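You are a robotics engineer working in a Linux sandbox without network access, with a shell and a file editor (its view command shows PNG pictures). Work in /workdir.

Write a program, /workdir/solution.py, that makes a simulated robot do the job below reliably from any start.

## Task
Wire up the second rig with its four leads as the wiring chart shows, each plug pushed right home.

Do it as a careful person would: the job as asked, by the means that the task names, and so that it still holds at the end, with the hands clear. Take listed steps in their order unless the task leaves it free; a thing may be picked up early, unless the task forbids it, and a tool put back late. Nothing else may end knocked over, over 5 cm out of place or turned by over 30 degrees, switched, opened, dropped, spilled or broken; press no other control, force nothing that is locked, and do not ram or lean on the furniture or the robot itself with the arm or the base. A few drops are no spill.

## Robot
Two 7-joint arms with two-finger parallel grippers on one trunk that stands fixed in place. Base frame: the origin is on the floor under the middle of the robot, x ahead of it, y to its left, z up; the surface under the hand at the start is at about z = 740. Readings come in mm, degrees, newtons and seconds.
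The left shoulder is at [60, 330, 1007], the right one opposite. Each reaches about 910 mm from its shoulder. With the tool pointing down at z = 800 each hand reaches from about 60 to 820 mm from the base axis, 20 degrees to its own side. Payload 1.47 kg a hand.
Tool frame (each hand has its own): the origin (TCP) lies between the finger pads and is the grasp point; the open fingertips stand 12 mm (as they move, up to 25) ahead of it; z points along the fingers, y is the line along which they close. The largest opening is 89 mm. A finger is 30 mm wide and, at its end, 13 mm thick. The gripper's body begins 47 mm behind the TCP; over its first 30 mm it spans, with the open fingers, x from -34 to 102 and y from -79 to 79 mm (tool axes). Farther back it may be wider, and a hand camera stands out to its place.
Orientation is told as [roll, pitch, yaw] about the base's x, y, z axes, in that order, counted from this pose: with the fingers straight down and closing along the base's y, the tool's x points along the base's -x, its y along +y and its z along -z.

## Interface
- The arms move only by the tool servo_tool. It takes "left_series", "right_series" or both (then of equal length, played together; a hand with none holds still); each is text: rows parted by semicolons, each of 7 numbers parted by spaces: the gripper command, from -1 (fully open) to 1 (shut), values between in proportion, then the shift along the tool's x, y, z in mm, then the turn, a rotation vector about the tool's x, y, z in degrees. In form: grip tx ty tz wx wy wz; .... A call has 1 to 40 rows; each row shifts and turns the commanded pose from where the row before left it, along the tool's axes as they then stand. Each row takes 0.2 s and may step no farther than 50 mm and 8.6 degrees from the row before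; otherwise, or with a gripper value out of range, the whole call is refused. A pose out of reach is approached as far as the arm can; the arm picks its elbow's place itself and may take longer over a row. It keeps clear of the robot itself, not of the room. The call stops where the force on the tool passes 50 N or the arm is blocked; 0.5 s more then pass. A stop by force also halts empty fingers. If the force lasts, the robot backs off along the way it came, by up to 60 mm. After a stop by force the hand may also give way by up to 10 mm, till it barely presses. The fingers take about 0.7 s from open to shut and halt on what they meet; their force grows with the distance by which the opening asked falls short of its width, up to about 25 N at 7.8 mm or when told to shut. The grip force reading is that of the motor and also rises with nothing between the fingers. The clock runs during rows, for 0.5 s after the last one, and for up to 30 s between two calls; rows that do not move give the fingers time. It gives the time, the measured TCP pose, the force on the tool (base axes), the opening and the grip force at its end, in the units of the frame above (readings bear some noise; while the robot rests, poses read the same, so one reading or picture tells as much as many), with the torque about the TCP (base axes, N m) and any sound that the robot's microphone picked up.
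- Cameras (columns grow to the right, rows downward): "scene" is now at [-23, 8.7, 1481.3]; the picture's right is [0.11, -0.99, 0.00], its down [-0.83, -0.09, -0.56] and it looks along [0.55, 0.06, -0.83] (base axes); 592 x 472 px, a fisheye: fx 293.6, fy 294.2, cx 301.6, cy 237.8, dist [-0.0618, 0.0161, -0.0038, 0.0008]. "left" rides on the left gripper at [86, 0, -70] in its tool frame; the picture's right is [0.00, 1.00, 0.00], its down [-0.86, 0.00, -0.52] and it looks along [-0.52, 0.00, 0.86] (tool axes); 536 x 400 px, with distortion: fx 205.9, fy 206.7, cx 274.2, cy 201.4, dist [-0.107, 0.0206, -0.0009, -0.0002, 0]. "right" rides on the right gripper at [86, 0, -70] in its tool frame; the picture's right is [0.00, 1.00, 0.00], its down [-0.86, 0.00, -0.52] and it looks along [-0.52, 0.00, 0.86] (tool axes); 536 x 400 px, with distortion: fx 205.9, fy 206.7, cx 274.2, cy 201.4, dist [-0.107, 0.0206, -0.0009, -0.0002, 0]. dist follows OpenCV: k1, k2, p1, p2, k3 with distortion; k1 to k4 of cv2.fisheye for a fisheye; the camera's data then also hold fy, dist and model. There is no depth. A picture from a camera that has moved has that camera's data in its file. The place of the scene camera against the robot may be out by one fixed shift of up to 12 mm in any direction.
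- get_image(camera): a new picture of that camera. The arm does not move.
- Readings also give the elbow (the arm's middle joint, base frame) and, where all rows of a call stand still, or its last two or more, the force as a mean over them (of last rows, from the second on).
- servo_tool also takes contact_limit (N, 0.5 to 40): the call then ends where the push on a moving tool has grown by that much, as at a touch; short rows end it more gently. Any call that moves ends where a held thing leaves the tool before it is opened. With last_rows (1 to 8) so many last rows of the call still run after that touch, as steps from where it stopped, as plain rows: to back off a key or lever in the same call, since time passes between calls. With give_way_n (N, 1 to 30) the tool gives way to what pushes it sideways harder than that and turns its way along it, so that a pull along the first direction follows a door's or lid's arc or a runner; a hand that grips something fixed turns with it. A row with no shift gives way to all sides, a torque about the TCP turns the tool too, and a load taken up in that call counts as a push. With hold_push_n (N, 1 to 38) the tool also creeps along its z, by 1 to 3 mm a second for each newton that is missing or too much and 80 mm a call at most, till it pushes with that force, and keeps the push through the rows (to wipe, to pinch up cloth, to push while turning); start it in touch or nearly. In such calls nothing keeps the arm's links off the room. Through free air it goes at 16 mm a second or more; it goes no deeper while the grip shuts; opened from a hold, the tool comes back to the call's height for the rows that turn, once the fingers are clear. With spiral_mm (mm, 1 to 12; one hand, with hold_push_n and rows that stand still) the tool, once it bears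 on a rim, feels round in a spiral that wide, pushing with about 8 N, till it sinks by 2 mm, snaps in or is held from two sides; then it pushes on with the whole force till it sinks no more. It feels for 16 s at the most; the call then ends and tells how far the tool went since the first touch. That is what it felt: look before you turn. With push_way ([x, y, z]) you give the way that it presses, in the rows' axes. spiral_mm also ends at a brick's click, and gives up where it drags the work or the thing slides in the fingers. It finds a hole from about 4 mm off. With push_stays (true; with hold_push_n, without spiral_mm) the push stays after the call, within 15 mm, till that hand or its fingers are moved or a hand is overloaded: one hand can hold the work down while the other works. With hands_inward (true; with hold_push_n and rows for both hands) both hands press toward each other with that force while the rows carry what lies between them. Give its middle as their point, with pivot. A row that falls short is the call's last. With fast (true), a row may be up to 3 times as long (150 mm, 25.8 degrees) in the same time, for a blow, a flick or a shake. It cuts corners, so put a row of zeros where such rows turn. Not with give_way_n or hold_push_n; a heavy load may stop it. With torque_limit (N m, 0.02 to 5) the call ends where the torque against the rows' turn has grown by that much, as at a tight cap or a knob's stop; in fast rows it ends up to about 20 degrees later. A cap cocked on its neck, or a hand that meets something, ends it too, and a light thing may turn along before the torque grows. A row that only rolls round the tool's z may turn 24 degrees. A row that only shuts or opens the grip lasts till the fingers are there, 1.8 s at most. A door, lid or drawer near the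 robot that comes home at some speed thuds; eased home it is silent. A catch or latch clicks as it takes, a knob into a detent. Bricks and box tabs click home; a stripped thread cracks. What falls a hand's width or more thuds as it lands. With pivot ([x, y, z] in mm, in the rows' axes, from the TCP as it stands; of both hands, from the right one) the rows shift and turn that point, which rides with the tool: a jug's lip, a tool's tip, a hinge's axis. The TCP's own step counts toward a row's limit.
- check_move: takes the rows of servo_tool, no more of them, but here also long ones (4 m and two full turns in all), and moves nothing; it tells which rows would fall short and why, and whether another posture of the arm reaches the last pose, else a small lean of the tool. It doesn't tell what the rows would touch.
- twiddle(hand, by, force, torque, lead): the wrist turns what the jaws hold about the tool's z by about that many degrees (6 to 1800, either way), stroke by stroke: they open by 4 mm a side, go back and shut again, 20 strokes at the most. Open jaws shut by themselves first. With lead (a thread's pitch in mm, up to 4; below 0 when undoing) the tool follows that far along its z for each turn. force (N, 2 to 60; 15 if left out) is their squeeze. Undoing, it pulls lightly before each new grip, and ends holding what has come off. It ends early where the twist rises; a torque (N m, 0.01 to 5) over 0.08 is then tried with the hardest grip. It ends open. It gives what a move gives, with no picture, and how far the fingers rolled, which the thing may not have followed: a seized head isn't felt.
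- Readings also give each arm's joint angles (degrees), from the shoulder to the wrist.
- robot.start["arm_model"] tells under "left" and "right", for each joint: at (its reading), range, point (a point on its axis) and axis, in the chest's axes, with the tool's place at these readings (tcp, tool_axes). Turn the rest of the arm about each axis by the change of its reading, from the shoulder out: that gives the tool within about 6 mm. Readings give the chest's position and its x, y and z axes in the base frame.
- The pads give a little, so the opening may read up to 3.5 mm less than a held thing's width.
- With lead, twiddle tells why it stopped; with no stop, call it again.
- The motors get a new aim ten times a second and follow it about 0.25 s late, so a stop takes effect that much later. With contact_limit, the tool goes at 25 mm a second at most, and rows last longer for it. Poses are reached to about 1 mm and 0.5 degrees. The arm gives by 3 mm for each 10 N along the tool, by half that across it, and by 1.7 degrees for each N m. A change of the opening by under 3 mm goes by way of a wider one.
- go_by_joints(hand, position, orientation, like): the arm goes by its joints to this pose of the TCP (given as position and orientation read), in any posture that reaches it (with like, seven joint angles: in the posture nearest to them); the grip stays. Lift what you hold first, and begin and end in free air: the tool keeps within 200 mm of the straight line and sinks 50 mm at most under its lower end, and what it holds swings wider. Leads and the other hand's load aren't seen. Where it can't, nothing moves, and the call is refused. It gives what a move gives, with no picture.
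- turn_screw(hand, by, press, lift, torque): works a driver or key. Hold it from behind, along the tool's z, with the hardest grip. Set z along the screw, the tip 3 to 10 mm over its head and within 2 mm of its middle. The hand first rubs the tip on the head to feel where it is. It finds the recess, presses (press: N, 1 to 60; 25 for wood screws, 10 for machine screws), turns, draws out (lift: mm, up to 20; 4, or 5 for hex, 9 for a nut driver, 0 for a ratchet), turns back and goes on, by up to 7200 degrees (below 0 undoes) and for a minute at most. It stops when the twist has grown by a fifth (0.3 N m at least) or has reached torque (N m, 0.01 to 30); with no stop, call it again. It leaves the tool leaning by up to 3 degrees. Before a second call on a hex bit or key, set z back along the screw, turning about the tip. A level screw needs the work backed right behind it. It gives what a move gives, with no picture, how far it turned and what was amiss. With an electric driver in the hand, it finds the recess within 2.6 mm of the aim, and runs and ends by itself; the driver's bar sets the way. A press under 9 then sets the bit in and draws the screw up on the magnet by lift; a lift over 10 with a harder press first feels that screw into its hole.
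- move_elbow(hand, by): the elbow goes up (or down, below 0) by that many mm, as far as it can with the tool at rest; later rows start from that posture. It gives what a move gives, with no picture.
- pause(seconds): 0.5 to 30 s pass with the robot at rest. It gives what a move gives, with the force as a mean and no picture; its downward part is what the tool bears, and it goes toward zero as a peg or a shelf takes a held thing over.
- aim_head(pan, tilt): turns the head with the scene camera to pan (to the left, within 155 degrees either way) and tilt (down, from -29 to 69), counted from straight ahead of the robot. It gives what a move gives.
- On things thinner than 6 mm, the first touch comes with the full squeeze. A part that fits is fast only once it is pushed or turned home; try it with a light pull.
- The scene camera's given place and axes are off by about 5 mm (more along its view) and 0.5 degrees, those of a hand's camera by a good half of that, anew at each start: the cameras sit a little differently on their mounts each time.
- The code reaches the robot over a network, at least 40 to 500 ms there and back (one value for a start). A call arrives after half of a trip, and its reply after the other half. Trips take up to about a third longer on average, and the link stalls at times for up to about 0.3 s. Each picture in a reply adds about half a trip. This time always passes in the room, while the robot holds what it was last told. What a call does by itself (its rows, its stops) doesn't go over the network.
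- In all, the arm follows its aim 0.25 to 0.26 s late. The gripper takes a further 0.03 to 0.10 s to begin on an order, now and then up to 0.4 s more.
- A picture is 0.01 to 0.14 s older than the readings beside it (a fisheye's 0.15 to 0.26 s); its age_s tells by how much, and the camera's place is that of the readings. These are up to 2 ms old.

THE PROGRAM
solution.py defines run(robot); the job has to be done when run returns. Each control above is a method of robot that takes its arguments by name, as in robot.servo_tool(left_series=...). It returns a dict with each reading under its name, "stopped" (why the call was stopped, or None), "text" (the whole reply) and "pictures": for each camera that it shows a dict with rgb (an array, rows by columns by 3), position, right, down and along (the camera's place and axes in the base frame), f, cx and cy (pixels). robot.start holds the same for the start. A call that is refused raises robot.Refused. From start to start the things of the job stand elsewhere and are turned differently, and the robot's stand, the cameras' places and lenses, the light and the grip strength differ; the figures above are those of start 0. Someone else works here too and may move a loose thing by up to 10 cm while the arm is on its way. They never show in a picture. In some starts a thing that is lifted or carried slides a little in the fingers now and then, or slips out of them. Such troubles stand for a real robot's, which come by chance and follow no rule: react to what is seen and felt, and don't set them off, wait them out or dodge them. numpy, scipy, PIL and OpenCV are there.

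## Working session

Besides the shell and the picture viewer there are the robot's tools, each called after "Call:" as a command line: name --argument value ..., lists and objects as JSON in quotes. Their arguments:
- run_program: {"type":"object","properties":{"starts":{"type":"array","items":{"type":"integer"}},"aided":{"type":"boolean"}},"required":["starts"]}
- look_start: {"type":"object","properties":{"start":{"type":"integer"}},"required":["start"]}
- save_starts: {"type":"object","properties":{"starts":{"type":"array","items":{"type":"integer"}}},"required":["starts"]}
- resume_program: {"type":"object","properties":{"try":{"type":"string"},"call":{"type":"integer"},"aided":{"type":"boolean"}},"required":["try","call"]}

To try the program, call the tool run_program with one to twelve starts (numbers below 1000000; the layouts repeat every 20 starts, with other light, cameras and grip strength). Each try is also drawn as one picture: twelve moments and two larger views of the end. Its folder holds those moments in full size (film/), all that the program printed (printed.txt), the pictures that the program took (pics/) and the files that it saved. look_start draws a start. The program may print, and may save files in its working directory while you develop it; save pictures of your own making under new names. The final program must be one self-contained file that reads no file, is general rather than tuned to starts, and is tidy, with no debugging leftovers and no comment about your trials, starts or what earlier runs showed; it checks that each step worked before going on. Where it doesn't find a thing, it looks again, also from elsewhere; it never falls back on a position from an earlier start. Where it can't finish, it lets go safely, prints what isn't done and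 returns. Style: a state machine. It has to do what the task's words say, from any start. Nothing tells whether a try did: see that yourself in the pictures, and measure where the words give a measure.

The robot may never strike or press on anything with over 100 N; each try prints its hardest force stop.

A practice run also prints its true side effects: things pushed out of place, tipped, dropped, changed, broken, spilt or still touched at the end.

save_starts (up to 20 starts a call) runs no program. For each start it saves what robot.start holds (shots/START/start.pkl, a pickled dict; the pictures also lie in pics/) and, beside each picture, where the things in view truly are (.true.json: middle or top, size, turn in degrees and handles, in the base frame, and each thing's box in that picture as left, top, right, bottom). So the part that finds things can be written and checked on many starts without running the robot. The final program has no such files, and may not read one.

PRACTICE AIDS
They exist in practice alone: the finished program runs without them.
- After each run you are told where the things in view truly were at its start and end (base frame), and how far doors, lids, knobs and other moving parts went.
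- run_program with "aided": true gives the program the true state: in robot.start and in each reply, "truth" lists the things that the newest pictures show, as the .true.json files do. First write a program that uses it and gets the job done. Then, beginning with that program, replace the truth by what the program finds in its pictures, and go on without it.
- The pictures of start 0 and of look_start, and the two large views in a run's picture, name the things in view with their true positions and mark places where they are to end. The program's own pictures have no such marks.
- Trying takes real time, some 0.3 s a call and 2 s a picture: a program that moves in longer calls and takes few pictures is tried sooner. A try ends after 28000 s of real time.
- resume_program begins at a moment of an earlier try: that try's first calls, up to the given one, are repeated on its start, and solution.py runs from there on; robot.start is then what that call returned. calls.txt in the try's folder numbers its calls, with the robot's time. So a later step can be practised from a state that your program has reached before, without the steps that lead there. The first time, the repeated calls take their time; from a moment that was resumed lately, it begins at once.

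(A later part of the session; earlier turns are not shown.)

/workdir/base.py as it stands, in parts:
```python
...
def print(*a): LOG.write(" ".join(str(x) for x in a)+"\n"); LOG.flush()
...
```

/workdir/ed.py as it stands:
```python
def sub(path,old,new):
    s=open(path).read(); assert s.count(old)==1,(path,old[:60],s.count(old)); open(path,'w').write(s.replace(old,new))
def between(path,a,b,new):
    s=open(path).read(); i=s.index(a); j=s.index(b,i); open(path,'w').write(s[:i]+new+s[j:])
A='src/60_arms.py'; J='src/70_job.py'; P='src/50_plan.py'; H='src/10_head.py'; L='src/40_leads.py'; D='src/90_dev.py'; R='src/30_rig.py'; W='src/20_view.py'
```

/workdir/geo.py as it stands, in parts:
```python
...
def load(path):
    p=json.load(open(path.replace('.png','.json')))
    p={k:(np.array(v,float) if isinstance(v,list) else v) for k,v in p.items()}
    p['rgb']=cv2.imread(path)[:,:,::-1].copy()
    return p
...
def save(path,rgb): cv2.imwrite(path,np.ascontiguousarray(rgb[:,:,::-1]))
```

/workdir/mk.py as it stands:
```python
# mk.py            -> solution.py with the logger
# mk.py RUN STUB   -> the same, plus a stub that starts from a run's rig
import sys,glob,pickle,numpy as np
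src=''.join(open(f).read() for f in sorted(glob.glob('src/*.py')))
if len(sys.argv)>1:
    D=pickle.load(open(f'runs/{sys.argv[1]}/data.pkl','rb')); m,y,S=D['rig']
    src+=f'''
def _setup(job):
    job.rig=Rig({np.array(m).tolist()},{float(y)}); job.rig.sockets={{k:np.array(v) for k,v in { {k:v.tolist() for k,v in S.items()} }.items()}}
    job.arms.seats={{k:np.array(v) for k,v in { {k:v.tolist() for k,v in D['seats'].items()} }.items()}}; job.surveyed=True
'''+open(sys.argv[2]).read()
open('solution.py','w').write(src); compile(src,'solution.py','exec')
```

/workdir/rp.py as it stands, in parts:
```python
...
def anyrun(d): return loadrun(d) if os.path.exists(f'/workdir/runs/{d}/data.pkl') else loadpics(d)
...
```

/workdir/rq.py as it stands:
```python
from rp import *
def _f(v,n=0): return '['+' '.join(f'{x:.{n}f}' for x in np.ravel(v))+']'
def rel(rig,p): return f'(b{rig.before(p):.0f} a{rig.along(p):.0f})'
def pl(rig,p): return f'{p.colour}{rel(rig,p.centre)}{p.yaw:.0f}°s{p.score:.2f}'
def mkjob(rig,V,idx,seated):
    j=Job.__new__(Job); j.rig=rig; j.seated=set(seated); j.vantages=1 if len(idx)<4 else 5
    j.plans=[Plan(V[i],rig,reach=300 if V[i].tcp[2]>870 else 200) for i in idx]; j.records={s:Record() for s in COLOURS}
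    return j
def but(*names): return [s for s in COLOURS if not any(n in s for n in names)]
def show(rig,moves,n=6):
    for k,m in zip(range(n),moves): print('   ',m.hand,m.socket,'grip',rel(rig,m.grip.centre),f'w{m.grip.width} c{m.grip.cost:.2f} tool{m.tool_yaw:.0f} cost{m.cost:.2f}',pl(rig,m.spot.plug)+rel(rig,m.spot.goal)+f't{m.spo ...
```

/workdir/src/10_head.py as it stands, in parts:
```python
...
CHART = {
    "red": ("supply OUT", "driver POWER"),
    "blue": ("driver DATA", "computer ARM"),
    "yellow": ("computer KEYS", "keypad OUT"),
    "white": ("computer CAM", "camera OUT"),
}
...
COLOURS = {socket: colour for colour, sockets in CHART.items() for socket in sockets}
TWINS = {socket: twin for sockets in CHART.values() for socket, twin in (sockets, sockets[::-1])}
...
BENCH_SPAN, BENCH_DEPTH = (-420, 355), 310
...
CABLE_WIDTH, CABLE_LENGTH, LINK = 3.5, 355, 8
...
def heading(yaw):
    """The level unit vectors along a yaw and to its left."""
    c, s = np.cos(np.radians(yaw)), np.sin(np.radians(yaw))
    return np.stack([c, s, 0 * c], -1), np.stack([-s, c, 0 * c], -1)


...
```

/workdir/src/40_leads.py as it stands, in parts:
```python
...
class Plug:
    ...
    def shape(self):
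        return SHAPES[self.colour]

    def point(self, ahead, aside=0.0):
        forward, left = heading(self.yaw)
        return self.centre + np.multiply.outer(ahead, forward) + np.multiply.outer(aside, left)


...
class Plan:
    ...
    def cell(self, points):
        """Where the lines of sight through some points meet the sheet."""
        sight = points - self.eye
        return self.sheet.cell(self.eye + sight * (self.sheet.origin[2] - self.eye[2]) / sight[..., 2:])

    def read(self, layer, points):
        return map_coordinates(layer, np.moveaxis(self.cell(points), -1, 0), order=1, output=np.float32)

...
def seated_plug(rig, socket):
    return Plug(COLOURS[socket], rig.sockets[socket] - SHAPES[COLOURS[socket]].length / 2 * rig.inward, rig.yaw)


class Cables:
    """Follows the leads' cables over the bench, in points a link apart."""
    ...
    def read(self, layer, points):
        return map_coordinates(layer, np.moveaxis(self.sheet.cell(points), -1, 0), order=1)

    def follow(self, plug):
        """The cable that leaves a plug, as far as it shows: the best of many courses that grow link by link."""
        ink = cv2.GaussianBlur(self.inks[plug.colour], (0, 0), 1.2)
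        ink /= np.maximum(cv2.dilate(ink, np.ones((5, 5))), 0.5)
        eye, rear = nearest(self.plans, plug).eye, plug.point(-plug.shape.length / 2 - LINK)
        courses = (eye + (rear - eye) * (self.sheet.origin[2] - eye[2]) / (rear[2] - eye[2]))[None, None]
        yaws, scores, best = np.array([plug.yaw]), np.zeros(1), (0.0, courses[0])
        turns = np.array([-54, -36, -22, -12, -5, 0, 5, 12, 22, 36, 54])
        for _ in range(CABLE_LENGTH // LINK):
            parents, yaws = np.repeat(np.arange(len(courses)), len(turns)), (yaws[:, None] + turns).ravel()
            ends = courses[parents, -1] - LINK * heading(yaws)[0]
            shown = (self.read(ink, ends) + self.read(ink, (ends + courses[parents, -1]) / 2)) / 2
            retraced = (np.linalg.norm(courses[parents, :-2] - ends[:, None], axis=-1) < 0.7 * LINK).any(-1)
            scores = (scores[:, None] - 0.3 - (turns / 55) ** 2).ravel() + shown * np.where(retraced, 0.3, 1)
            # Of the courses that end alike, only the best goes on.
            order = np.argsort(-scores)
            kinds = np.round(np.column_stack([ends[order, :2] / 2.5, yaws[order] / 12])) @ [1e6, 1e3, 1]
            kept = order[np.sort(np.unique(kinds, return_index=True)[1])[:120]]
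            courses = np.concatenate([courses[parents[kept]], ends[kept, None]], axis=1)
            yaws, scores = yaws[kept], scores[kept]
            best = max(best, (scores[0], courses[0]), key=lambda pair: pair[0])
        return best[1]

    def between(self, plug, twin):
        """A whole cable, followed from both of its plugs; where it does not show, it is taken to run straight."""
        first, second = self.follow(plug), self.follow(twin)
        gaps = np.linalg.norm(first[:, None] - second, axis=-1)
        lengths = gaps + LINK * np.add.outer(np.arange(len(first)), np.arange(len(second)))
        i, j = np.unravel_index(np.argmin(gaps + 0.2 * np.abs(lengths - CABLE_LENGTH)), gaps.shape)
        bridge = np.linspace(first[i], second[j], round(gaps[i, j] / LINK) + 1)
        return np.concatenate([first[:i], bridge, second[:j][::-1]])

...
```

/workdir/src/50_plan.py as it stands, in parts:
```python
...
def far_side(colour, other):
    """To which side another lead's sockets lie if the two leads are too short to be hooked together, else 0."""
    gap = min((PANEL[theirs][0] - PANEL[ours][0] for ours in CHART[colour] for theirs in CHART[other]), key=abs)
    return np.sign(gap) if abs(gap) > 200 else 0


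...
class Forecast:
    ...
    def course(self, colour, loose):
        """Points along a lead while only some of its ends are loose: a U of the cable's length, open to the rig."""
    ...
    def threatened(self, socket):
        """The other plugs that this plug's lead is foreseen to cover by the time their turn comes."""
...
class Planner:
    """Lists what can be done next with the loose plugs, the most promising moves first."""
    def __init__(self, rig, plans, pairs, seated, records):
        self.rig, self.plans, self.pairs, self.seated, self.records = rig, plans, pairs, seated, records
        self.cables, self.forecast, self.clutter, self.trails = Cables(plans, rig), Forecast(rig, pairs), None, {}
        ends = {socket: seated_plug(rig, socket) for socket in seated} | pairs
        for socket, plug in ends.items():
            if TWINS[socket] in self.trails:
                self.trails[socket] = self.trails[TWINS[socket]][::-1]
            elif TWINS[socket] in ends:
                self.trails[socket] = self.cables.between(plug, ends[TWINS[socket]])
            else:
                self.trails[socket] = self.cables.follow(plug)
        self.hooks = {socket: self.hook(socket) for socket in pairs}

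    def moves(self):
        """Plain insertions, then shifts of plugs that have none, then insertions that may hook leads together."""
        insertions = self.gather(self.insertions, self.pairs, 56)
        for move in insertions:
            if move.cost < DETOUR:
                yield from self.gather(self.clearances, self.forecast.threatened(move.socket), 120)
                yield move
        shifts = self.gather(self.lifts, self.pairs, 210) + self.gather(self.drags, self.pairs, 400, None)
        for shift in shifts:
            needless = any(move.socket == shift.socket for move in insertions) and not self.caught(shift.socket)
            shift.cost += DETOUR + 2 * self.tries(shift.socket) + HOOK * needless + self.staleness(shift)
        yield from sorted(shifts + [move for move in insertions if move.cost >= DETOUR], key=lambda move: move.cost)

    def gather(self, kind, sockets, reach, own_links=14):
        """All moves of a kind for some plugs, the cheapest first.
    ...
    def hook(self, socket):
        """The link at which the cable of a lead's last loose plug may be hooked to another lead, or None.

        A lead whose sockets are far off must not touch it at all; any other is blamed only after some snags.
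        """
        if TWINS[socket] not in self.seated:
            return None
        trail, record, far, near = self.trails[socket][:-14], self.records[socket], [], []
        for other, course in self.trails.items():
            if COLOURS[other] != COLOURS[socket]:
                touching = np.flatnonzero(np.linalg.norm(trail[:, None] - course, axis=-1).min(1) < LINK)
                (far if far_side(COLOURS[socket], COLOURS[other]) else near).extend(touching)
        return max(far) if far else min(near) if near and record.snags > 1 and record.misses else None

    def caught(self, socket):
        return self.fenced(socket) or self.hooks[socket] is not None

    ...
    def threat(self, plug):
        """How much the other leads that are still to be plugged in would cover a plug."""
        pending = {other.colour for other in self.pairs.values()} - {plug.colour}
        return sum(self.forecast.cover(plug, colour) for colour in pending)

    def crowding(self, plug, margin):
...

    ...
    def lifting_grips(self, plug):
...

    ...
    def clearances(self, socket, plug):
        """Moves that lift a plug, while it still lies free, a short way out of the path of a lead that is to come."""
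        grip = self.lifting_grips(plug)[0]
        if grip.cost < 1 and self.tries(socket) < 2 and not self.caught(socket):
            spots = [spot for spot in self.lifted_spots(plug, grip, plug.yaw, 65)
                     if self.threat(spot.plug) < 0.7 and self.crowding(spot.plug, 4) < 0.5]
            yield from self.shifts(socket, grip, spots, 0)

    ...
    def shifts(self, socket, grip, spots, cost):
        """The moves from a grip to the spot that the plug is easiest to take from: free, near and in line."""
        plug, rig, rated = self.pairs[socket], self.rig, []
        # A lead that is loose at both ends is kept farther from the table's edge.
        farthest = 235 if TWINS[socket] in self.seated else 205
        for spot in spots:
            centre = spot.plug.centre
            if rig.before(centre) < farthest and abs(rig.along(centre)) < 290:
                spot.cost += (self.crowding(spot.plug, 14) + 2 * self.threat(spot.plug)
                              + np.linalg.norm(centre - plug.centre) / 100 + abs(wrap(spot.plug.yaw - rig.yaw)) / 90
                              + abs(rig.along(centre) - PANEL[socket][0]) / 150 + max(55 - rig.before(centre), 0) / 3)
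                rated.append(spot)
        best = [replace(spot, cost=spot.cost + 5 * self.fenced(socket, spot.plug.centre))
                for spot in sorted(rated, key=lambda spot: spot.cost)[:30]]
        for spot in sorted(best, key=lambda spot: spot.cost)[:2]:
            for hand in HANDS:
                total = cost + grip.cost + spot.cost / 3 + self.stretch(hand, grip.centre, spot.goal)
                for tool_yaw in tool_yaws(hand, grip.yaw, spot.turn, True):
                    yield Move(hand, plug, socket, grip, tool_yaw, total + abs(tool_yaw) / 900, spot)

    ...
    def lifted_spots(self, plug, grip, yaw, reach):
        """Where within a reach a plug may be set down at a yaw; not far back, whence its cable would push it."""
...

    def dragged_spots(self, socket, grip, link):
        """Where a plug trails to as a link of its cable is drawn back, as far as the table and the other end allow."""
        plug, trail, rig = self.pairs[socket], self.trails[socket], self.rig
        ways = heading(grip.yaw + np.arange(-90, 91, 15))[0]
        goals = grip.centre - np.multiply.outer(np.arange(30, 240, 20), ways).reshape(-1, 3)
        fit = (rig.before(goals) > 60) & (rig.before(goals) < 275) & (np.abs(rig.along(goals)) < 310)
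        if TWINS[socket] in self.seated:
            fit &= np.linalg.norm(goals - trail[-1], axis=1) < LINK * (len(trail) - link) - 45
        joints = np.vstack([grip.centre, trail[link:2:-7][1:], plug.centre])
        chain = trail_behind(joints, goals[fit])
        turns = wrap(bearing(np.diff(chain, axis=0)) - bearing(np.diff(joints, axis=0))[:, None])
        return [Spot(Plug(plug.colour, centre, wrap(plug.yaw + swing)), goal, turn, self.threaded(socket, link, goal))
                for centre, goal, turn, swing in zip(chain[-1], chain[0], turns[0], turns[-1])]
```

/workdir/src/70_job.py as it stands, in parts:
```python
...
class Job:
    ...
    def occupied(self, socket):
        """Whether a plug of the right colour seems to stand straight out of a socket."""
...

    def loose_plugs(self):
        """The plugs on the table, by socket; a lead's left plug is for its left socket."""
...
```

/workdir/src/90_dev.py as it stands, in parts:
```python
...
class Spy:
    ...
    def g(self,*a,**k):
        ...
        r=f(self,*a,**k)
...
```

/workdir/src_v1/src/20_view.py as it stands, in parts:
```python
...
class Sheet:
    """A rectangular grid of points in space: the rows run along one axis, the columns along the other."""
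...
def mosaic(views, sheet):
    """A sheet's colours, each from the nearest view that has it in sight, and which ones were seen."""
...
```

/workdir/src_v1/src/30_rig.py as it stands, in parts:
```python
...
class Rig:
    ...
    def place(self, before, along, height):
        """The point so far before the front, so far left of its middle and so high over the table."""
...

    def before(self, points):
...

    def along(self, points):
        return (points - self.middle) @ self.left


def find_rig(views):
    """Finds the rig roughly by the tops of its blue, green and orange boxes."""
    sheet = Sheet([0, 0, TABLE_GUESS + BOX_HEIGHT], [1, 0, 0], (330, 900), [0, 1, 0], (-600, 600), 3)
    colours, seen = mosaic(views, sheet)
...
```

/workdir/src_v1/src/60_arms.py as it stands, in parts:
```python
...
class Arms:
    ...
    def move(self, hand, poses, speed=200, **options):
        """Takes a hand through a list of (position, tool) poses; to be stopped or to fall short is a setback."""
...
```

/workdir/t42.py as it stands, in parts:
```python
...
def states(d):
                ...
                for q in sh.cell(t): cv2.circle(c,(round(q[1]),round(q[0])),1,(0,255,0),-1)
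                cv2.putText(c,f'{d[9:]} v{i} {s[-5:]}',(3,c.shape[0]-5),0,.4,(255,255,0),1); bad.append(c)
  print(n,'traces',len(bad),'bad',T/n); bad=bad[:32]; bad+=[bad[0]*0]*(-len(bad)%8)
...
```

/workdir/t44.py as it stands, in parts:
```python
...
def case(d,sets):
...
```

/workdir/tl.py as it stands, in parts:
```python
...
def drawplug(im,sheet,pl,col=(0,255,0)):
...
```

```bash
cd /workdir && cat > e52.py <<'EOF'
from ed import *
sub(P,'axis=-1).min(1) < LINK)','axis=-1).min(1) < 14)')
sub(R,'''    def along(self, points):
        return (points - self.middle) @ self.left
''','''    def along(self, points):
        return (points - self.middle) @ self.left

    def leeway(self, points):
        """How far points lie from the nearer end of the free bench."""
        return np.minimum(self.along(points) - BENCH_SPAN[0], BENCH_SPAN[1] - self.along(points))
''')
sub(P,'rig.before(centre) < farthest and abs(rig.along(centre)) < 290','rig.before(centre) < farthest and rig.leeway(centre) > 65')
sub(P,'(np.abs(rig.along(goals)) < 310)','(rig.leeway(goals) > 45)')
sub(P,'''            spots = [spot for spot in self.lifted_spots(plug, grip, plug.yaw, 65)
''','''            reach = 65 if self.threat(plug) < 2 else 100
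            spots = [spot for spot in self.lifted_spots(plug, grip, plug.yaw, reach)
''')
sub(P,'self.forecast.threatened(move.socket), 120)','self.forecast.threatened(move.socket), 150)')
EOF
python3 e52.py && cat > t45.py <<'EOF'
from t44 import *
case('028_start64917',[[14,15]]); case('028_start48204',[[20,21]])
rig,V=anyrun('028_start80214'); ims=[]
for idx in ([20,21],[23,24],[23,24,25],[50,51]):
    j=mkjob(rig,V,idx,[]); j.seated={s for s in COLOURS if j.occupied(s)}
    pairs=j.loose_plugs(); P=Planner(rig,j.plans,pairs,j.seated,j.records); print(P.hooks); show(rig,P.moves(),1)
    sh=Sheet(rig.place(0,10,6),-rig.inward,(0,200),-rig.left,(-110,110),1/1.9); c,_=mosaic([V[i] for i in idx],sh); c=np.ascontiguousarray(c)
    for s,t in P.trails.items():
        for q in sh.cell(t): cv2.circle(c,(round(q[1]),round(q[0])),2,dict(red=(255,0,255),yellow=(0,255,0),white=(0,0,0),blue=(0,255,255))[COLOURS[s]],-1)
    for p in pairs.values(): drawplug(c,sh,p)
    ims.append(c)
save('v/a.png',np.hstack(ims))
EOF
python3 t45.py | grep -v regret
```

```text
028_start64917 [14, 15]
    right camera OUT grip (b140 a-138) w17 c0.00 tool-24 cost0.51 
028_start48204 [20, 21]
    right camera OUT grip (b120 a-141) w17 c0.00 tool11 cost0.53 
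{'driver POWER': np.int64(12), 'driver DATA': None, 'computer ARM': None, 'computer KEYS': None, 'keypad OUT': None, 'computer CAM': None}
    right keypad OUT grip (b138 a-142) w12 c0.00 tool-87 cost0.59 
{'driver POWER': None, 'driver DATA': None, 'computer ARM': None, 'computer KEYS': None, 'computer CAM': None}
    left driver POWER grip (b51 a-5) w12 c0.00 tool-14 cost0.60 
{'driver POWER': None, 'driver DATA': None, 'computer ARM': None, 'computer KEYS': None, 'computer CAM': None}
    left driver POWER grip (b53 a-3) w12 c0.00 tool-15 cost0.60 
{'computer KEYS': np.int64(13)}
    left computer KEYS grip (b53 a22) w3.5 c1.24 tool90 cost22.51 yellow(b103 a-48)132°s1.00(b148 a-142)t-99
```

View /workdir/v/a.png

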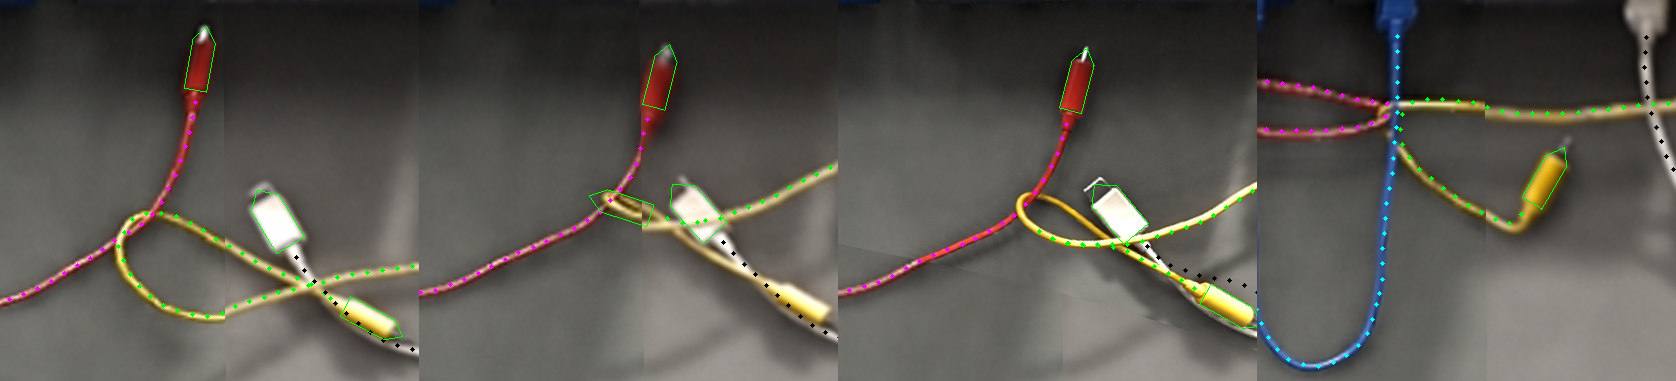

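```bash
cd /workdir && cat > e53.py <<'EOF'
from ed import *
sub(L,'''        i, j = np.unravel_index(np.argmin(gaps + 0.2 * np.abs(lengths - CABLE_LENGTH)), gaps.shape)
''','''        # Where the two really meet, they run against each other and add up to the cable's length.
        ways = [np.diff(course, axis=0, prepend=course[:1]) / LINK for course in (first, second)]
        misfit = gaps + 12 * ways[0] @ ways[1].T + 0.15 * np.abs(lengths - CABLE_LENGTH)
        i, j = np.unravel_index(np.argmin(misfit), gaps.shape)
''')
EOF
python3 e53.py && python3 t45.py | grep -v regret | tail -8 && cat > t46.py <<'EOF'
from rq import *
rig,V=anyrun('028_start64917'); j=mkjob(rig,V,[14,15],[]); pairs=j.loose_plugs(); P=Planner(rig,j.plans,pairs,j.seated,j.records)
s='keypad OUT'; p=pairs[s]; P.gather(P.clearances,[s],150); g=P.lifting_grips(p)[0]; print(g.cost,P.threat(p),P.caught(s))
for sp in sorted(P.lifted_spots(p,g,p.yaw,100),key=lambda sp:P.threat(sp.plug)+P.crowding(sp.plug,4))[:6]: print(pl(rig,sp.plug),round(P.threat(sp.plug),2),round(P.crowding(sp.plug,4),2))
EOF
python3 t46.py
```

```text
{'driver POWER': np.int64(12), 'driver DATA': None, 'computer ARM': None, 'computer KEYS': None, 'keypad OUT': None, 'computer CAM': None}
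    right keypad OUT grip (b138 a-142) w12 c0.00 tool-87 cost0.59 
{'driver POWER': None, 'driver DATA': None, 'computer ARM': None, 'computer KEYS': None, 'computer CAM': None}
    left driver POWER grip (b51 a-5) w12 c0.00 tool-14 cost0.60 
{'driver POWER': None, 'driver DATA': None, 'computer ARM': None, 'computer KEYS': None, 'computer CAM': None}
    left driver POWER grip (b53 a-3) w12 c0.00 tool-15 cost0.60 
{'computer KEYS': np.int64(13)}
    left computer KEYS grip (b53 a22) w3.5 c1.24 tool90 cost22.51 yellow(b103 a-48)132°s1.00(b148 a-142)t-99
0.0 3.707107596473637 False
yellow(b69 a-294)24°s1.00 0.93 0.0
yellow(b69 a-279)24°s1.00 2.13 0.0
yellow(b84 a-264)24°s1.00 2.81 0.0
yellow(b69 a-264)24°s1.00 3.45 0.0
yellow(b69 a-234)24°s1.00 3.2 0.52
yellow(b84 a-249)24°s1.00 3.85 0.0
```

```bash
cd /workdir && cat > t47.py <<'EOF'
from rq import *
rig,V=anyrun('028_start80214'); j=mkjob(rig,V,[23,24,25],[]); j.seated={s for s in COLOURS if j.occupied(s)}; pairs=j.loose_plugs(); C=Cables(j.plans,rig)
for p in (pairs['computer KEYS'],seated_plug(rig,'keypad OUT')):
    t=C.follow(p); print(len(t),*[rel(rig,q) for q in t[::3]])
t=C.between(pairs['computer KEYS'],seated_plug(rig,'keypad OUT')); print(len(t),*[rel(rig,q) for q in t[::3]])
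t=C.between(pairs['driver POWER'],seated_plug(rig,'supply OUT')); print(len(t),*[rel(rig,q) for q in t[:18:2]])
EOF
python3 t47.py
```

```text
15 (b151 a-67) (b140 a-46) (b130 a-25) (b128 a-1) (b118 a21)
36 (b19 a-176) (b37 a-191) (b57 a-183) (b68 a-162) (b78 a-140) (b89 a-119) (b100 a-98) (b113 a-78) (b122 a-55) (b128 a-32) (b128 a-8) (b121 a14)
45 (b151 a-67) (b140 a-46) (b130 a-25) (b128 a-1) (b125 a7) (b128 a-16) (b127 a-40) (b120 a-63) (b109 a-84) (b97 a-105) (b85 a-126) (b74 a-147) (b64 a-169) (b53 a-190) (b31 a-187)
48 (b65 a-0) (b80 a5) (b95 a12) (b107 a22) (b117 a34) (b126 a48) (b131 a63) (b137 a77) (b145 a91)
```

```bash
cd /workdir && cat > e54.py <<'EOF'
from ed import *
between(P,"        trail, record, far, near = self.trails[socket][:-14]","    def caught(",'''        colour, record, far, near = COLOURS[socket], self.records[socket], [], []
        for other in CHART.keys() - {colour}:
            touching = np.flatnonzero(self.cables.touches(other, self.trails[socket][:-14]))
            (far if far_side(colour, other) else near).extend(touching)
        return max(far) if far else min(near) if near and record.snags > 1 and record.misses else None

''')
sub(L,'''    def follow(self, plug):''','''    def touches(self, colour, points):
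        """Whether a lead passes within about a link of each point."""
        around = points[:, None] + 11 * np.linspace(0, 1, 5)[:, None, None, None] * heading(np.arange(0, 360, 20))[0]
        return self.read(cv2.GaussianBlur(self.inks[colour], (0, 0), 1), around).max((0, 2)) > 0.5

    def follow(self, plug):''')
between(P,"        ends = {socket: seated_plug(rig, socket) for socket in seated} | pairs","        self.hooks =",'''        ends = {socket: seated_plug(rig, socket) for socket in seated} | pairs
        for socket, plug in pairs.items():
            twin = ends.get(TWINS[socket])
            self.trails[socket] = self.cables.between(plug, twin) if twin else self.cables.follow(plug)
''')
sub(P,'''            spots = [spot for spot in self.lifted_spots(plug, grip, plug.yaw, reach)
                     if self.threat(spot.plug) < 0.7 and''','''            spots = [spot for spot in self.lifted_spots(plug, grip, plug.yaw, reach)
                     if self.threat(spot.plug) < max(0.7, threat / 3) and''')
sub(P,'''            reach = 65 if self.threat(plug) < 2 else 100
''','''            threat = self.threat(plug)
            reach = 65 if threat < 2 else 100
''')
EOF
python3 e54.py && cat > t48.py <<'EOF'
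from t42 import *
bad=[];n=0
for d in sys.argv[2:]:
    seen=set()
    for rig,V,i,j in states(d):
        pairs=j.loose_plugs()
        key=tuple((s,tuple(np.round(p.centre/12))) for s,p in pairs.items() if TWINS[s] in j.seated)
        if not key or key in seen: continue
        seen.add(key); P=Planner(rig,j.plans,pairs,j.seated,j.records); n+=1
        for s,h in P.hooks.items():
            if h is None: continue
            t=P.trails[s]; sh=Sheet(rig.place(0,rig.along(t[h]),6),-rig.inward,(-15,290),-rig.left,(-170,170),1/.62)
            c,sn=mosaic(V[i:i+2],sh); c=np.ascontiguousarray(np.clip(c*130/np.median(c[sn]),0,255).astype(np.uint8))
            q=sh.cell(t[h]); cv2.circle(c,(round(q[1]),round(q[0])),7,(0,255,0),1)
            cv2.putText(c,f'{d[9:]} v{i} {s[-5:]}',(3,c.shape[0]-5),0,.4,(255,255,0),1); bad.append(c)
print(n,len(bad)); pickle.dump(bad,open(sys.argv[1],'wb'))
EOF
export OMP_NUM_THREADS=1 OPENBLAS_NUM_THREADS=1; (python3 t48.py v/h1.pkl $(cd runs; ls -d 028_* | grep -v 41808) & python3 t48.py v/h2.pkl $(cd runs; ls -d 026_* 027_start21[0-4]) & wait); python3 -c "
from tl import *
bad=pickle.load(open('v/h1.pkl','rb'))[:16]+pickle.load(open('v/h2.pkl','rb'))[:16]; bad+=[bad[0]*0]*(-len(bad)%8)
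save('v/a.png',np.vstack([np.hstack(bad[k:k+8]) for k in range(0,len(bad),8)]))"
```

```text
90 22Traceback (most recent call last):
  File "/workdir/t48.py", line 5, in <module>
    for rig,V,i,j in states(d):
                     ~~~~~~^^^
  File "/workdir/t42.py", line 4, in states
    rig,V=anyrun(d)
          ~~~~~~^^^
  File "/workdir/rp.py", line 16, in anyrun
    def anyrun(d): return loadrun(d) if os.path.exists(f'/workdir/runs/{d}/data.pkl') else loadpics(d)
                                                                                           ~~~~~~~~^^^
  File "/workdir/rp.py", line 10, in loadpics
    assert len(fs)==len(calls),(len(fs),len(calls))
           ^^^^^^^^^^^^^^^^^^^
AssertionError: (0, 71)
Traceback (most recent call last):
  File "<string>", line 3, in <module>
    bad=pickle.load(open('v/h1.pkl','rb'))[:16]+pickle.load(open('v/h2.pkl','rb'))[:16]; bad+=[bad[0]*0]*(-len(bad)%8)
                                                            ~~~~^^^^^^^^^^^^^^^^^
FileNotFoundError: [Errno 2] No such file or directory: 'v/h2.pkl'
```

```bash
cd /workdir && ls runs/027_start214/pics | wc -l; mkdir -p keep && cp -r runs/028_* runs/027_* keep/ && du -sh keep && python3 -c "
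from tl import *
bad=pickle.load(open('v/h1.pkl','rb'))[:24]; bad+=[bad[0]*0]*(-len(bad)%8)
save('v/a.png',np.vstack([np.hstack(bad[k:k+8]) for k in range(0,len(bad),8)]))"
```

```text
130
646M	keep
```

View /workdir/v/a.png

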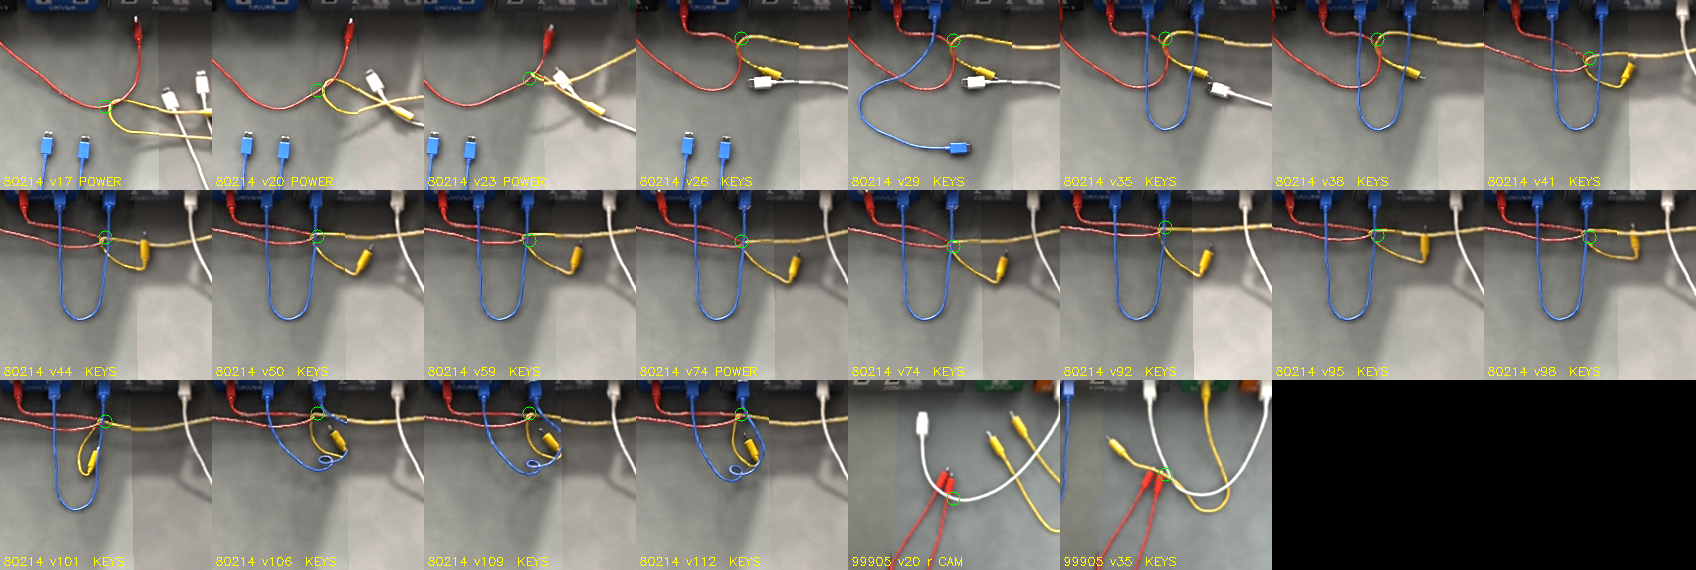

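```bash
cd /workdir && python3 final.py; python3 mk.py
```

```text
1579 lines
```

Call:
run_program --starts '[80214,41808,91507,64917,48204,26311]' --aided true

```text
start 80214: the program ran to its end; ended at 890 s after 435 calls; force stops 0; side effects: none; picture: runs/029_start80214/film.png
truly, at the start (base frame, mm): red lead middle [375.0, 35.0, 744.0]; red plug middle [460.0, 114.0, 746.0], turned -63.0 degrees; red plug middle [482.0, 56.0, 746.0], turned -61.0 degrees; blue lead middle [291.0, 191.0, 738.0]; blue plug middle [402.0, 208.0, 745.0], turned -97.0 degrees; blue plug middle [395.0, 149.0, 745.0], turned -97.0 degrees; yellow lead middle [366.0, -67.0, 747.0]; yellow plug middle [469.0, -108.0, 746.0], turned -129.0 degrees; yellow plug middle [439.0, -158.0, 746.0], turned -126.0 degrees; white lead middle [388.0, -64.0, 742.0]; white plug middle [474.0, 9.0, 745.0], turned -67.0 degrees; white plug middle [499.0, -46.0, 745.0], turned -65.0 degrees; camera carton middle [495.0, 480.0, 748.0], turned -90.0 degrees; servo carton middle [415.0, 480.0, 750.0], turned -93.0 degrees; bearing carton middle [575.0, 480.0, 748.0], turned -86.0 degrees; wiring chart middle [815.0, 141.0, 864.0], turned -90.0 degrees
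truly, at the end (base frame, mm): red lead middle [503.0, 243.0, 752.0]; red plug middle [609.0, 290.0, 766.0], turned -90.0 degrees; red plug middle [609.0, 211.0, 766.0], turned -90.0 degrees; blue lead middle [503.0, 132.0, 753.0]; blue plug middle [608.0, 155.0, 767.0], turned -90.0 degrees; blue plug middle [608.0, 81.0, 766.0], turned -90.0 degrees; yellow lead middle [578.0, -52.0, 755.0]; yellow plug middle [611.0, -15.0, 766.0], turned -90.0 degrees; yellow plug middle [611.0, -147.0, 766.0], turned -90.0 degrees; white lead middle [510.0, -148.0, 751.0]; white plug middle [609.0, -63.0, 766.0], turned -90.0 degrees; white plug middle [609.0, -237.0, 766.0], turned -90.0 degrees; servo carton middle [415.0, 480.0, 750.0], turned -93.0 degrees; camera carton middle [495.0, 480.0, 748.0], turned -90.0 degrees; thick disc middle [452.0, -482.0, 746.0], turned -30.0 degrees; bearing carton middle [575.0, 480.0, 748.0], turned -86.0 degrees
truly, parts that move: brown mailer right inner wall turns from 90 (shut) to 0 (open) degrees: -0 at the start, -0 to -0 on the way, -0 at the end
Setback: the fingers came down on something.
Setback: the red lead was held back.
Setback: the red lead was held back.
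All four leads are plugged in.

start 41808: the program ran to its end; ended at 917 s after 456 calls; force stops 0; side effects: none; picture: runs/029_start41808/film.png
truly, at the start (base frame, mm): red lead middle [443.0, 108.0, 743.0]; red plug middle [552.0, 81.0, 746.0], turned -119.0 degrees; red plug middle [522.0, 29.0, 746.0], turned -119.0 degrees; blue lead middle [358.0, 166.0, 743.0]; blue plug middle [468.0, 160.0, 745.0], turned -108.0 degrees; blue plug middle [452.0, 102.0, 745.0], turned -111.0 degrees; yellow lead middle [444.0, -281.0, 743.0]; yellow plug middle [556.0, -261.0, 746.0], turned -95.0 degrees; yellow plug middle [551.0, -321.0, 746.0], turned -95.0 degrees; white lead middle [382.0, -108.0, 742.0]; white plug middle [487.0, -71.0, 745.0], turned -86.0 degrees; white plug middle [492.0, -131.0, 745.0], turned -86.0 degrees; thick disc middle [542.0, -532.0, 746.0], turned -70.0 degrees; thick disc middle [452.0, -532.0, 746.0], turned -30.0 degrees; glued block middle [637.0, -560.0, 759.0], turned -86.0 degrees; wiring chart middle [807.0, 117.0, 864.0], turned -90.0 degrees
truly, at the end (base frame, mm): red lead middle [512.0, 167.0, 753.0]; red plug middle [609.0, 240.0, 766.0], turned -90.0 degrees; red plug middle [609.0, 161.0, 766.0], turned -90.0 degrees; blue lead middle [525.0, 110.0, 752.0]; blue plug middle [609.0, 31.0, 766.0], turned -90.0 degrees; blue plug middle [608.0, 105.0, 767.0], turned -90.0 degrees; yellow lead middle [515.0, -163.0, 753.0]; yellow plug middle [611.0, -65.0, 766.0], turned -90.0 degrees; yellow plug middle [611.0, -197.0, 766.0], turned -90.0 degrees; white lead middle [510.0, -192.0, 754.0]; white plug middle [609.0, -113.0, 766.0], turned -90.0 degrees; white plug middle [609.0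, -287.0, 766.0], turned -90.0 degrees; servo carton middle [415.0, 430.0, 750.0], turned -93.0 degrees; camera carton middle [495.0, 430.0, 748.0], turned -90.0 degrees; thick disc middle [452.0, -532.0, 746.0], turned -30.0 degrees; bearing carton middle [575.0, 430.0, 748.0], turned -86.0 degrees
truly, parts that move: brown mailer right inner wall turns from 90 (shut) to 0 (open) degrees: -0 at the start, -0 to -0 on the way, -0 at the end
Setback: the fingers came down on something.
Setback: the fingers came down on something.
All four leads are plugged in.

start 91507: the program ran to its end; ended at 791 s after 392 calls; force stops 0; side effects: none; picture: runs/029_start91507/film.png
truly, at the start (base frame, mm): red lead middle [340.0, 6.0, 743.0]; red plug middle [445.0, 46.0, 746.0], turned -84.0 degrees; red plug middle [451.0, -14.0, 746.0], turned -84.0 degrees; blue lead middle [312.0, 119.0, 742.0]; blue plug middle [397.0, 191.0, 745.0], turned -65.0 degrees; blue plug middle [422.0, 137.0, 745.0], turned -65.0 degrees; yellow lead middle [373.0, -205.0, 743.0]; yellow plug middle [486.0, -198.0, 746.0], turned -101.0 degrees; yellow plug middle [475.0, -257.0, 746.0], turned -101.0 degrees; white lead middle [408.0, -94.0, 742.0]; white plug middle [517.0, -69.0, 745.0], turned -92.0 degrees; white plug middle [515.0, -129.0, 745.0], turned -92.0 degrees; thick disc middle [402.0, -532.0, 746.0], turned -30.0 degrees; thick disc middle [492.0, -532.0, 746.0], turned -70.0 degrees; servo carton middle [365.0, 430.0, 750.0], turned -93.0 degrees
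truly, at the end (base frame, mm): red lead middle [478.0, 241.0, 760.0]; red plug middle [559.0, 240.0, 766.0], turned 90.0 degrees; red plug middle [559.0, 161.0, 766.0], turned -90.0 degrees; blue lead middle [452.0, 69.0, 753.0]; blue plug middle [558.0, 105.0, 766.0], turned -90.0 degrees; blue plug middle [559.0, 31.0, 766.0], turned -90.0 degrees; yellow lead middle [457.0, -145.0, 753.0]; yellow plug middle [561.0, -65.0, 766.0], turned -90.0 degrees; yellow plug middle [561.0, -197.0, 766.0], turned -90.0 degrees; white lead middle [463.0, -183.0, 753.0]; white plug middle [558.0, -112.0, 766.0], turned -90.0 degrees; white plug middle [559.0, -287.0, 766.0], turned -90.0 degrees; servo carton middle [365.0, 430.0, 750.0], turned -93.0 degrees; camera carton middle [445.0, 430.0, 748.0], turned -90.0 degrees; thick disc middle [402.0, -532.0, 746.0], turned -30.0 degrees; bearing carton middle [525.0, 430.0, 748.0], turned -86.0 degrees
truly, parts that move: brown mailer right inner wall turns from 90 (shut) to 0 (open) degrees: -0 at the start, -0 to -0 on the way, -0 at the end
All four leads are plugged in.

start 64917: the program ran to its end; ended at 708 s after 312 calls; force stops 0; side effects: none; picture: runs/029_start64917/film.png
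truly, at the start (base frame, mm): red lead middle [334.0, 3.0, 743.0]; red plug middle [444.0, 25.0, 746.0], turned -95.0 degrees; red plug middle [439.0, -35.0, 746.0], turned -95.0 degrees; blue lead middle [321.0, 117.0, 742.0]; blue plug middle [420.0, 170.0, 745.0], turned -78.0 degrees; blue plug middle [433.0, 112.0, 745.0], turned -78.0 degrees; yellow lead middle [405.0, -291.0, 743.0]; yellow plug middle [491.0, -216.0, 746.0], turned -64.0 degrees; yellow plug middle [517.0, -270.0, 746.0], turned -64.0 degrees; white lead middle [353.0, -91.0, 742.0]; white plug middle [463.0, -108.0, 745.0], turned -114.0 degrees; white plug middle [439.0, -163.0, 745.0], turned -114.0 degrees; thick disc middle [402.0, -532.0, 746.0], turned -30.0 degrees; thick disc middle [492.0, -532.0, 746.0], turned -70.0 degrees; servo carton middle [365.0, 430.0, 750.0], turned -93.0 degrees
truly, at the end (base frame, mm): red lead middle [452.0, 203.0, 753.0]; red plug middle [559.0, 240.0, 766.0], turned -90.0 degrees; red plug middle [559.0, 161.0, 766.0], turned -90.0 degrees; blue lead middle [452.0, 71.0, 754.0]; blue plug middle [558.0, 105.0, 766.0], turned -90.0 degrees; blue plug middle [558.0, 31.0, 766.0], turned -90.0 degrees; yellow lead middle [456.0, -136.0, 752.0]; yellow plug middle [561.0, -65.0, 766.0], turned -90.0 degrees; yellow plug middle [561.0, -197.0, 766.0], turned -90.0 degrees; white lead middle [472.0, -180.0, 752.0]; white plug middle [559.0, -113.0, 766.0], turned -90.0 degrees; white plug middle [559.0, -288.0, 766.0], turned -90.0 degrees; servo carton middle [365.0, 430.0, 750.0], turned -93.0 degrees; camera carton middle [445.0, 430.0, 748.0], turned -90.0 degrees; thick disc middle [402.0, -532.0, 746.0], turned -30.0 degrees; bearing carton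 middle [525.0, 430.0, 748.0], turned -86.0 degrees
truly, parts that move: brown mailer right inner wall turns from 90 (shut) to 0 (open) degrees: -0 at the start, -0 to -0 on the way, -0 at the end
All four leads are plugged in.

start 48204: the program ran to its end; ended at 1123 s after 525 calls; force stops 0; side effects: none; picture: runs/029_start48204/film.png
truly, at the start (base frame, mm): red lead middle [398.0, 91.0, 743.0]; red plug middle [476.0, 171.0, 746.0], turned -60.0 degrees; red plug middle [506.0, 119.0, 746.0], turned -60.0 degrees; blue lead middle [407.0, 390.0, 742.0]; blue plug middle [517.0, 370.0, 745.0], turned -116.0 degrees; blue plug middle [490.0, 316.0, 745.0], turned -116.0 degrees; yellow lead middle [412.0, -205.0, 743.0]; yellow plug middle [486.0, -118.0, 746.0], turned -55.0 degrees; yellow plug middle [520.0, -167.0, 746.0], turned -55.0 degrees; white lead middle [348.0, -54.0, 742.0]; white plug middle [447.0, -4.0, 745.0], turned -79.0 degrees; white plug middle [459.0, -63.0, 745.0], turned -79.0 degrees; camera carton middle [445.0, 530.0, 748.0], turned -90.0 degrees; servo carton middle [365.0, 530.0, 750.0], turned -93.0 degrees; wiring chart middle [746.0, 225.0, 864.0], turned -90.0 degrees; bearing carton middle [525.0, 530.0, 748.0], turned -86.0 degrees
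truly, at the end (base frame, mm): red lead middle [452.0, 300.0, 752.0]; red plug middle [559.0, 340.0, 766.0], turned -90.0 degrees; red plug middle [559.0, 261.0, 766.0], turned -90.0 degrees; blue lead middle [457.0, 185.0, 754.0]; blue plug middle [558.0, 205.0, 766.0], turned -90.0 degrees; blue plug middle [558.0, 131.0, 767.0], turned -90.0 degrees; yellow lead middle [461.0, -18.0, 758.0]; yellow plug middle [561.0, 35.0, 766.0], turned -90.0 degrees; yellow plug middle [561.0, -97.0, 766.0], turned -90.0 degrees; white lead middle [482.0, -61.0, 757.0]; white plug middle [558.0, -13.0, 766.0], turned -90.0 degrees; white plug middle [558.0, -188.0, 765.0], turned -90.0 degrees; servo carton middle [365.0, 530.0, 750.0], turned -93.0 degrees; camera carton middle [445.0, 530.0, 748.0], turned -90.0 degrees; thick disc middle [402.0, -432.0, 746.0], turned -30.0 degrees; bearing carton middle [525.0, 530.0, 748.0], turned -86.0 degrees
truly, parts that move: brown mailer right inner wall turns from 90 (shut) to 0 (open) degrees: -0 at the start, -0 to -0 on the way, -0 at the end; brown mailer right outer wall turns from 90 (shut) to 0 (open) degrees: -0 at the start, -0 to -0 on the way, -0 at the end; brown mailer right front ear turns from 90 (shut) to 0 (open) degrees: -0 at the start, -0 to -0 on the way, -0 at the end
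Setback: the yellow lead was held back.
All four leads are plugged in.

start 26311: the program ran to its end; ended at 1140 s after 475 calls; force stops 0; side effects: none; picture: runs/029_start26311/film.png
truly, at the start (base frame, mm): red lead middle [344.0, 113.0, 743.0]; red plug middle [450.0, 86.0, 746.0], turned -117.0 degrees; red plug middle [426.0, 34.0, 746.0], turned -120.0 degrees; blue lead middle [396.0, 160.0, 743.0]; blue plug middle [502.0, 196.0, 745.0], turned -87.0 degrees; blue plug middle [506.0, 136.0, 745.0], turned -89.0 degrees; yellow lead middle [353.0, -212.0, 743.0]; yellow plug middle [462.0, -241.0, 746.0], turned -120.0 degrees; yellow plug middle [433.0, -293.0, 746.0], turned -118.0 degrees; white lead middle [343.0, -157.0, 743.0]; white plug middle [435.0, -95.0, 745.0], turned -70.0 degrees; white plug middle [455.0, -151.0, 745.0], turned -72.0 degrees; camera carton middle [445.0, 430.0, 748.0], turned -90.0 degrees; wiring chart middle [763.0, 57.0, 864.0], turned -87.0 degrees; servo carton middle [365.0, 430.0, 750.0], turned -93.0 degrees; bearing carton middle [525.0, 430.0, 748.0], turned -86.0 degrees
truly, at the end (base frame, mm): red lead middle [477.0, 205.0, 757.0]; red plug middle [559.0, 240.0, 766.0], turned 90.0 degrees; red plug middle [559.0, 161.0, 766.0], turned -90.0 degrees; blue lead middle [480.0, 121.0, 759.0]; blue plug middle [558.0, 105.0, 766.0], turned -90.0 degrees; blue plug middle [558.0, 31.0, 766.0], turned -91.0 degrees; yellow lead middle [466.0, -128.0, 754.0]; yellow plug middle [561.0, -65.0, 766.0], turned 90.0 degrees; yellow plug middle [561.0, -197.0, 766.0], turned 90.0 degrees; white lead middle [486.0, -172.0, 758.0]; white plug middle [559.0, -113.0, 766.0], turned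 -90.0 degrees; white plug middle [559.0, -288.0, 766.0], turned -90.0 degrees; servo carton middle [365.0, 430.0, 750.0], turned -93.0 degrees; camera carton middle [445.0, 430.0, 748.0], turned -90.0 degrees; thick disc middle [402.0, -532.0, 746.0], turned -30.0 degrees; bearing carton middle [525.0, 430.0, 748.0], turned -86.0 degrees
truly, parts that move: brown mailer right inner wall turns from 90 (shut) to 0 (open) degrees: -0 at the start, -0 to -0 on the way, -0 at the end; brown mailer right wall top turns from 90 (shut) to 0 (open) degrees: -0 at the start, -0 to -0 on the way, -0 at the end
Setback: the red lead was held back.
All four leads are plugged in.
```

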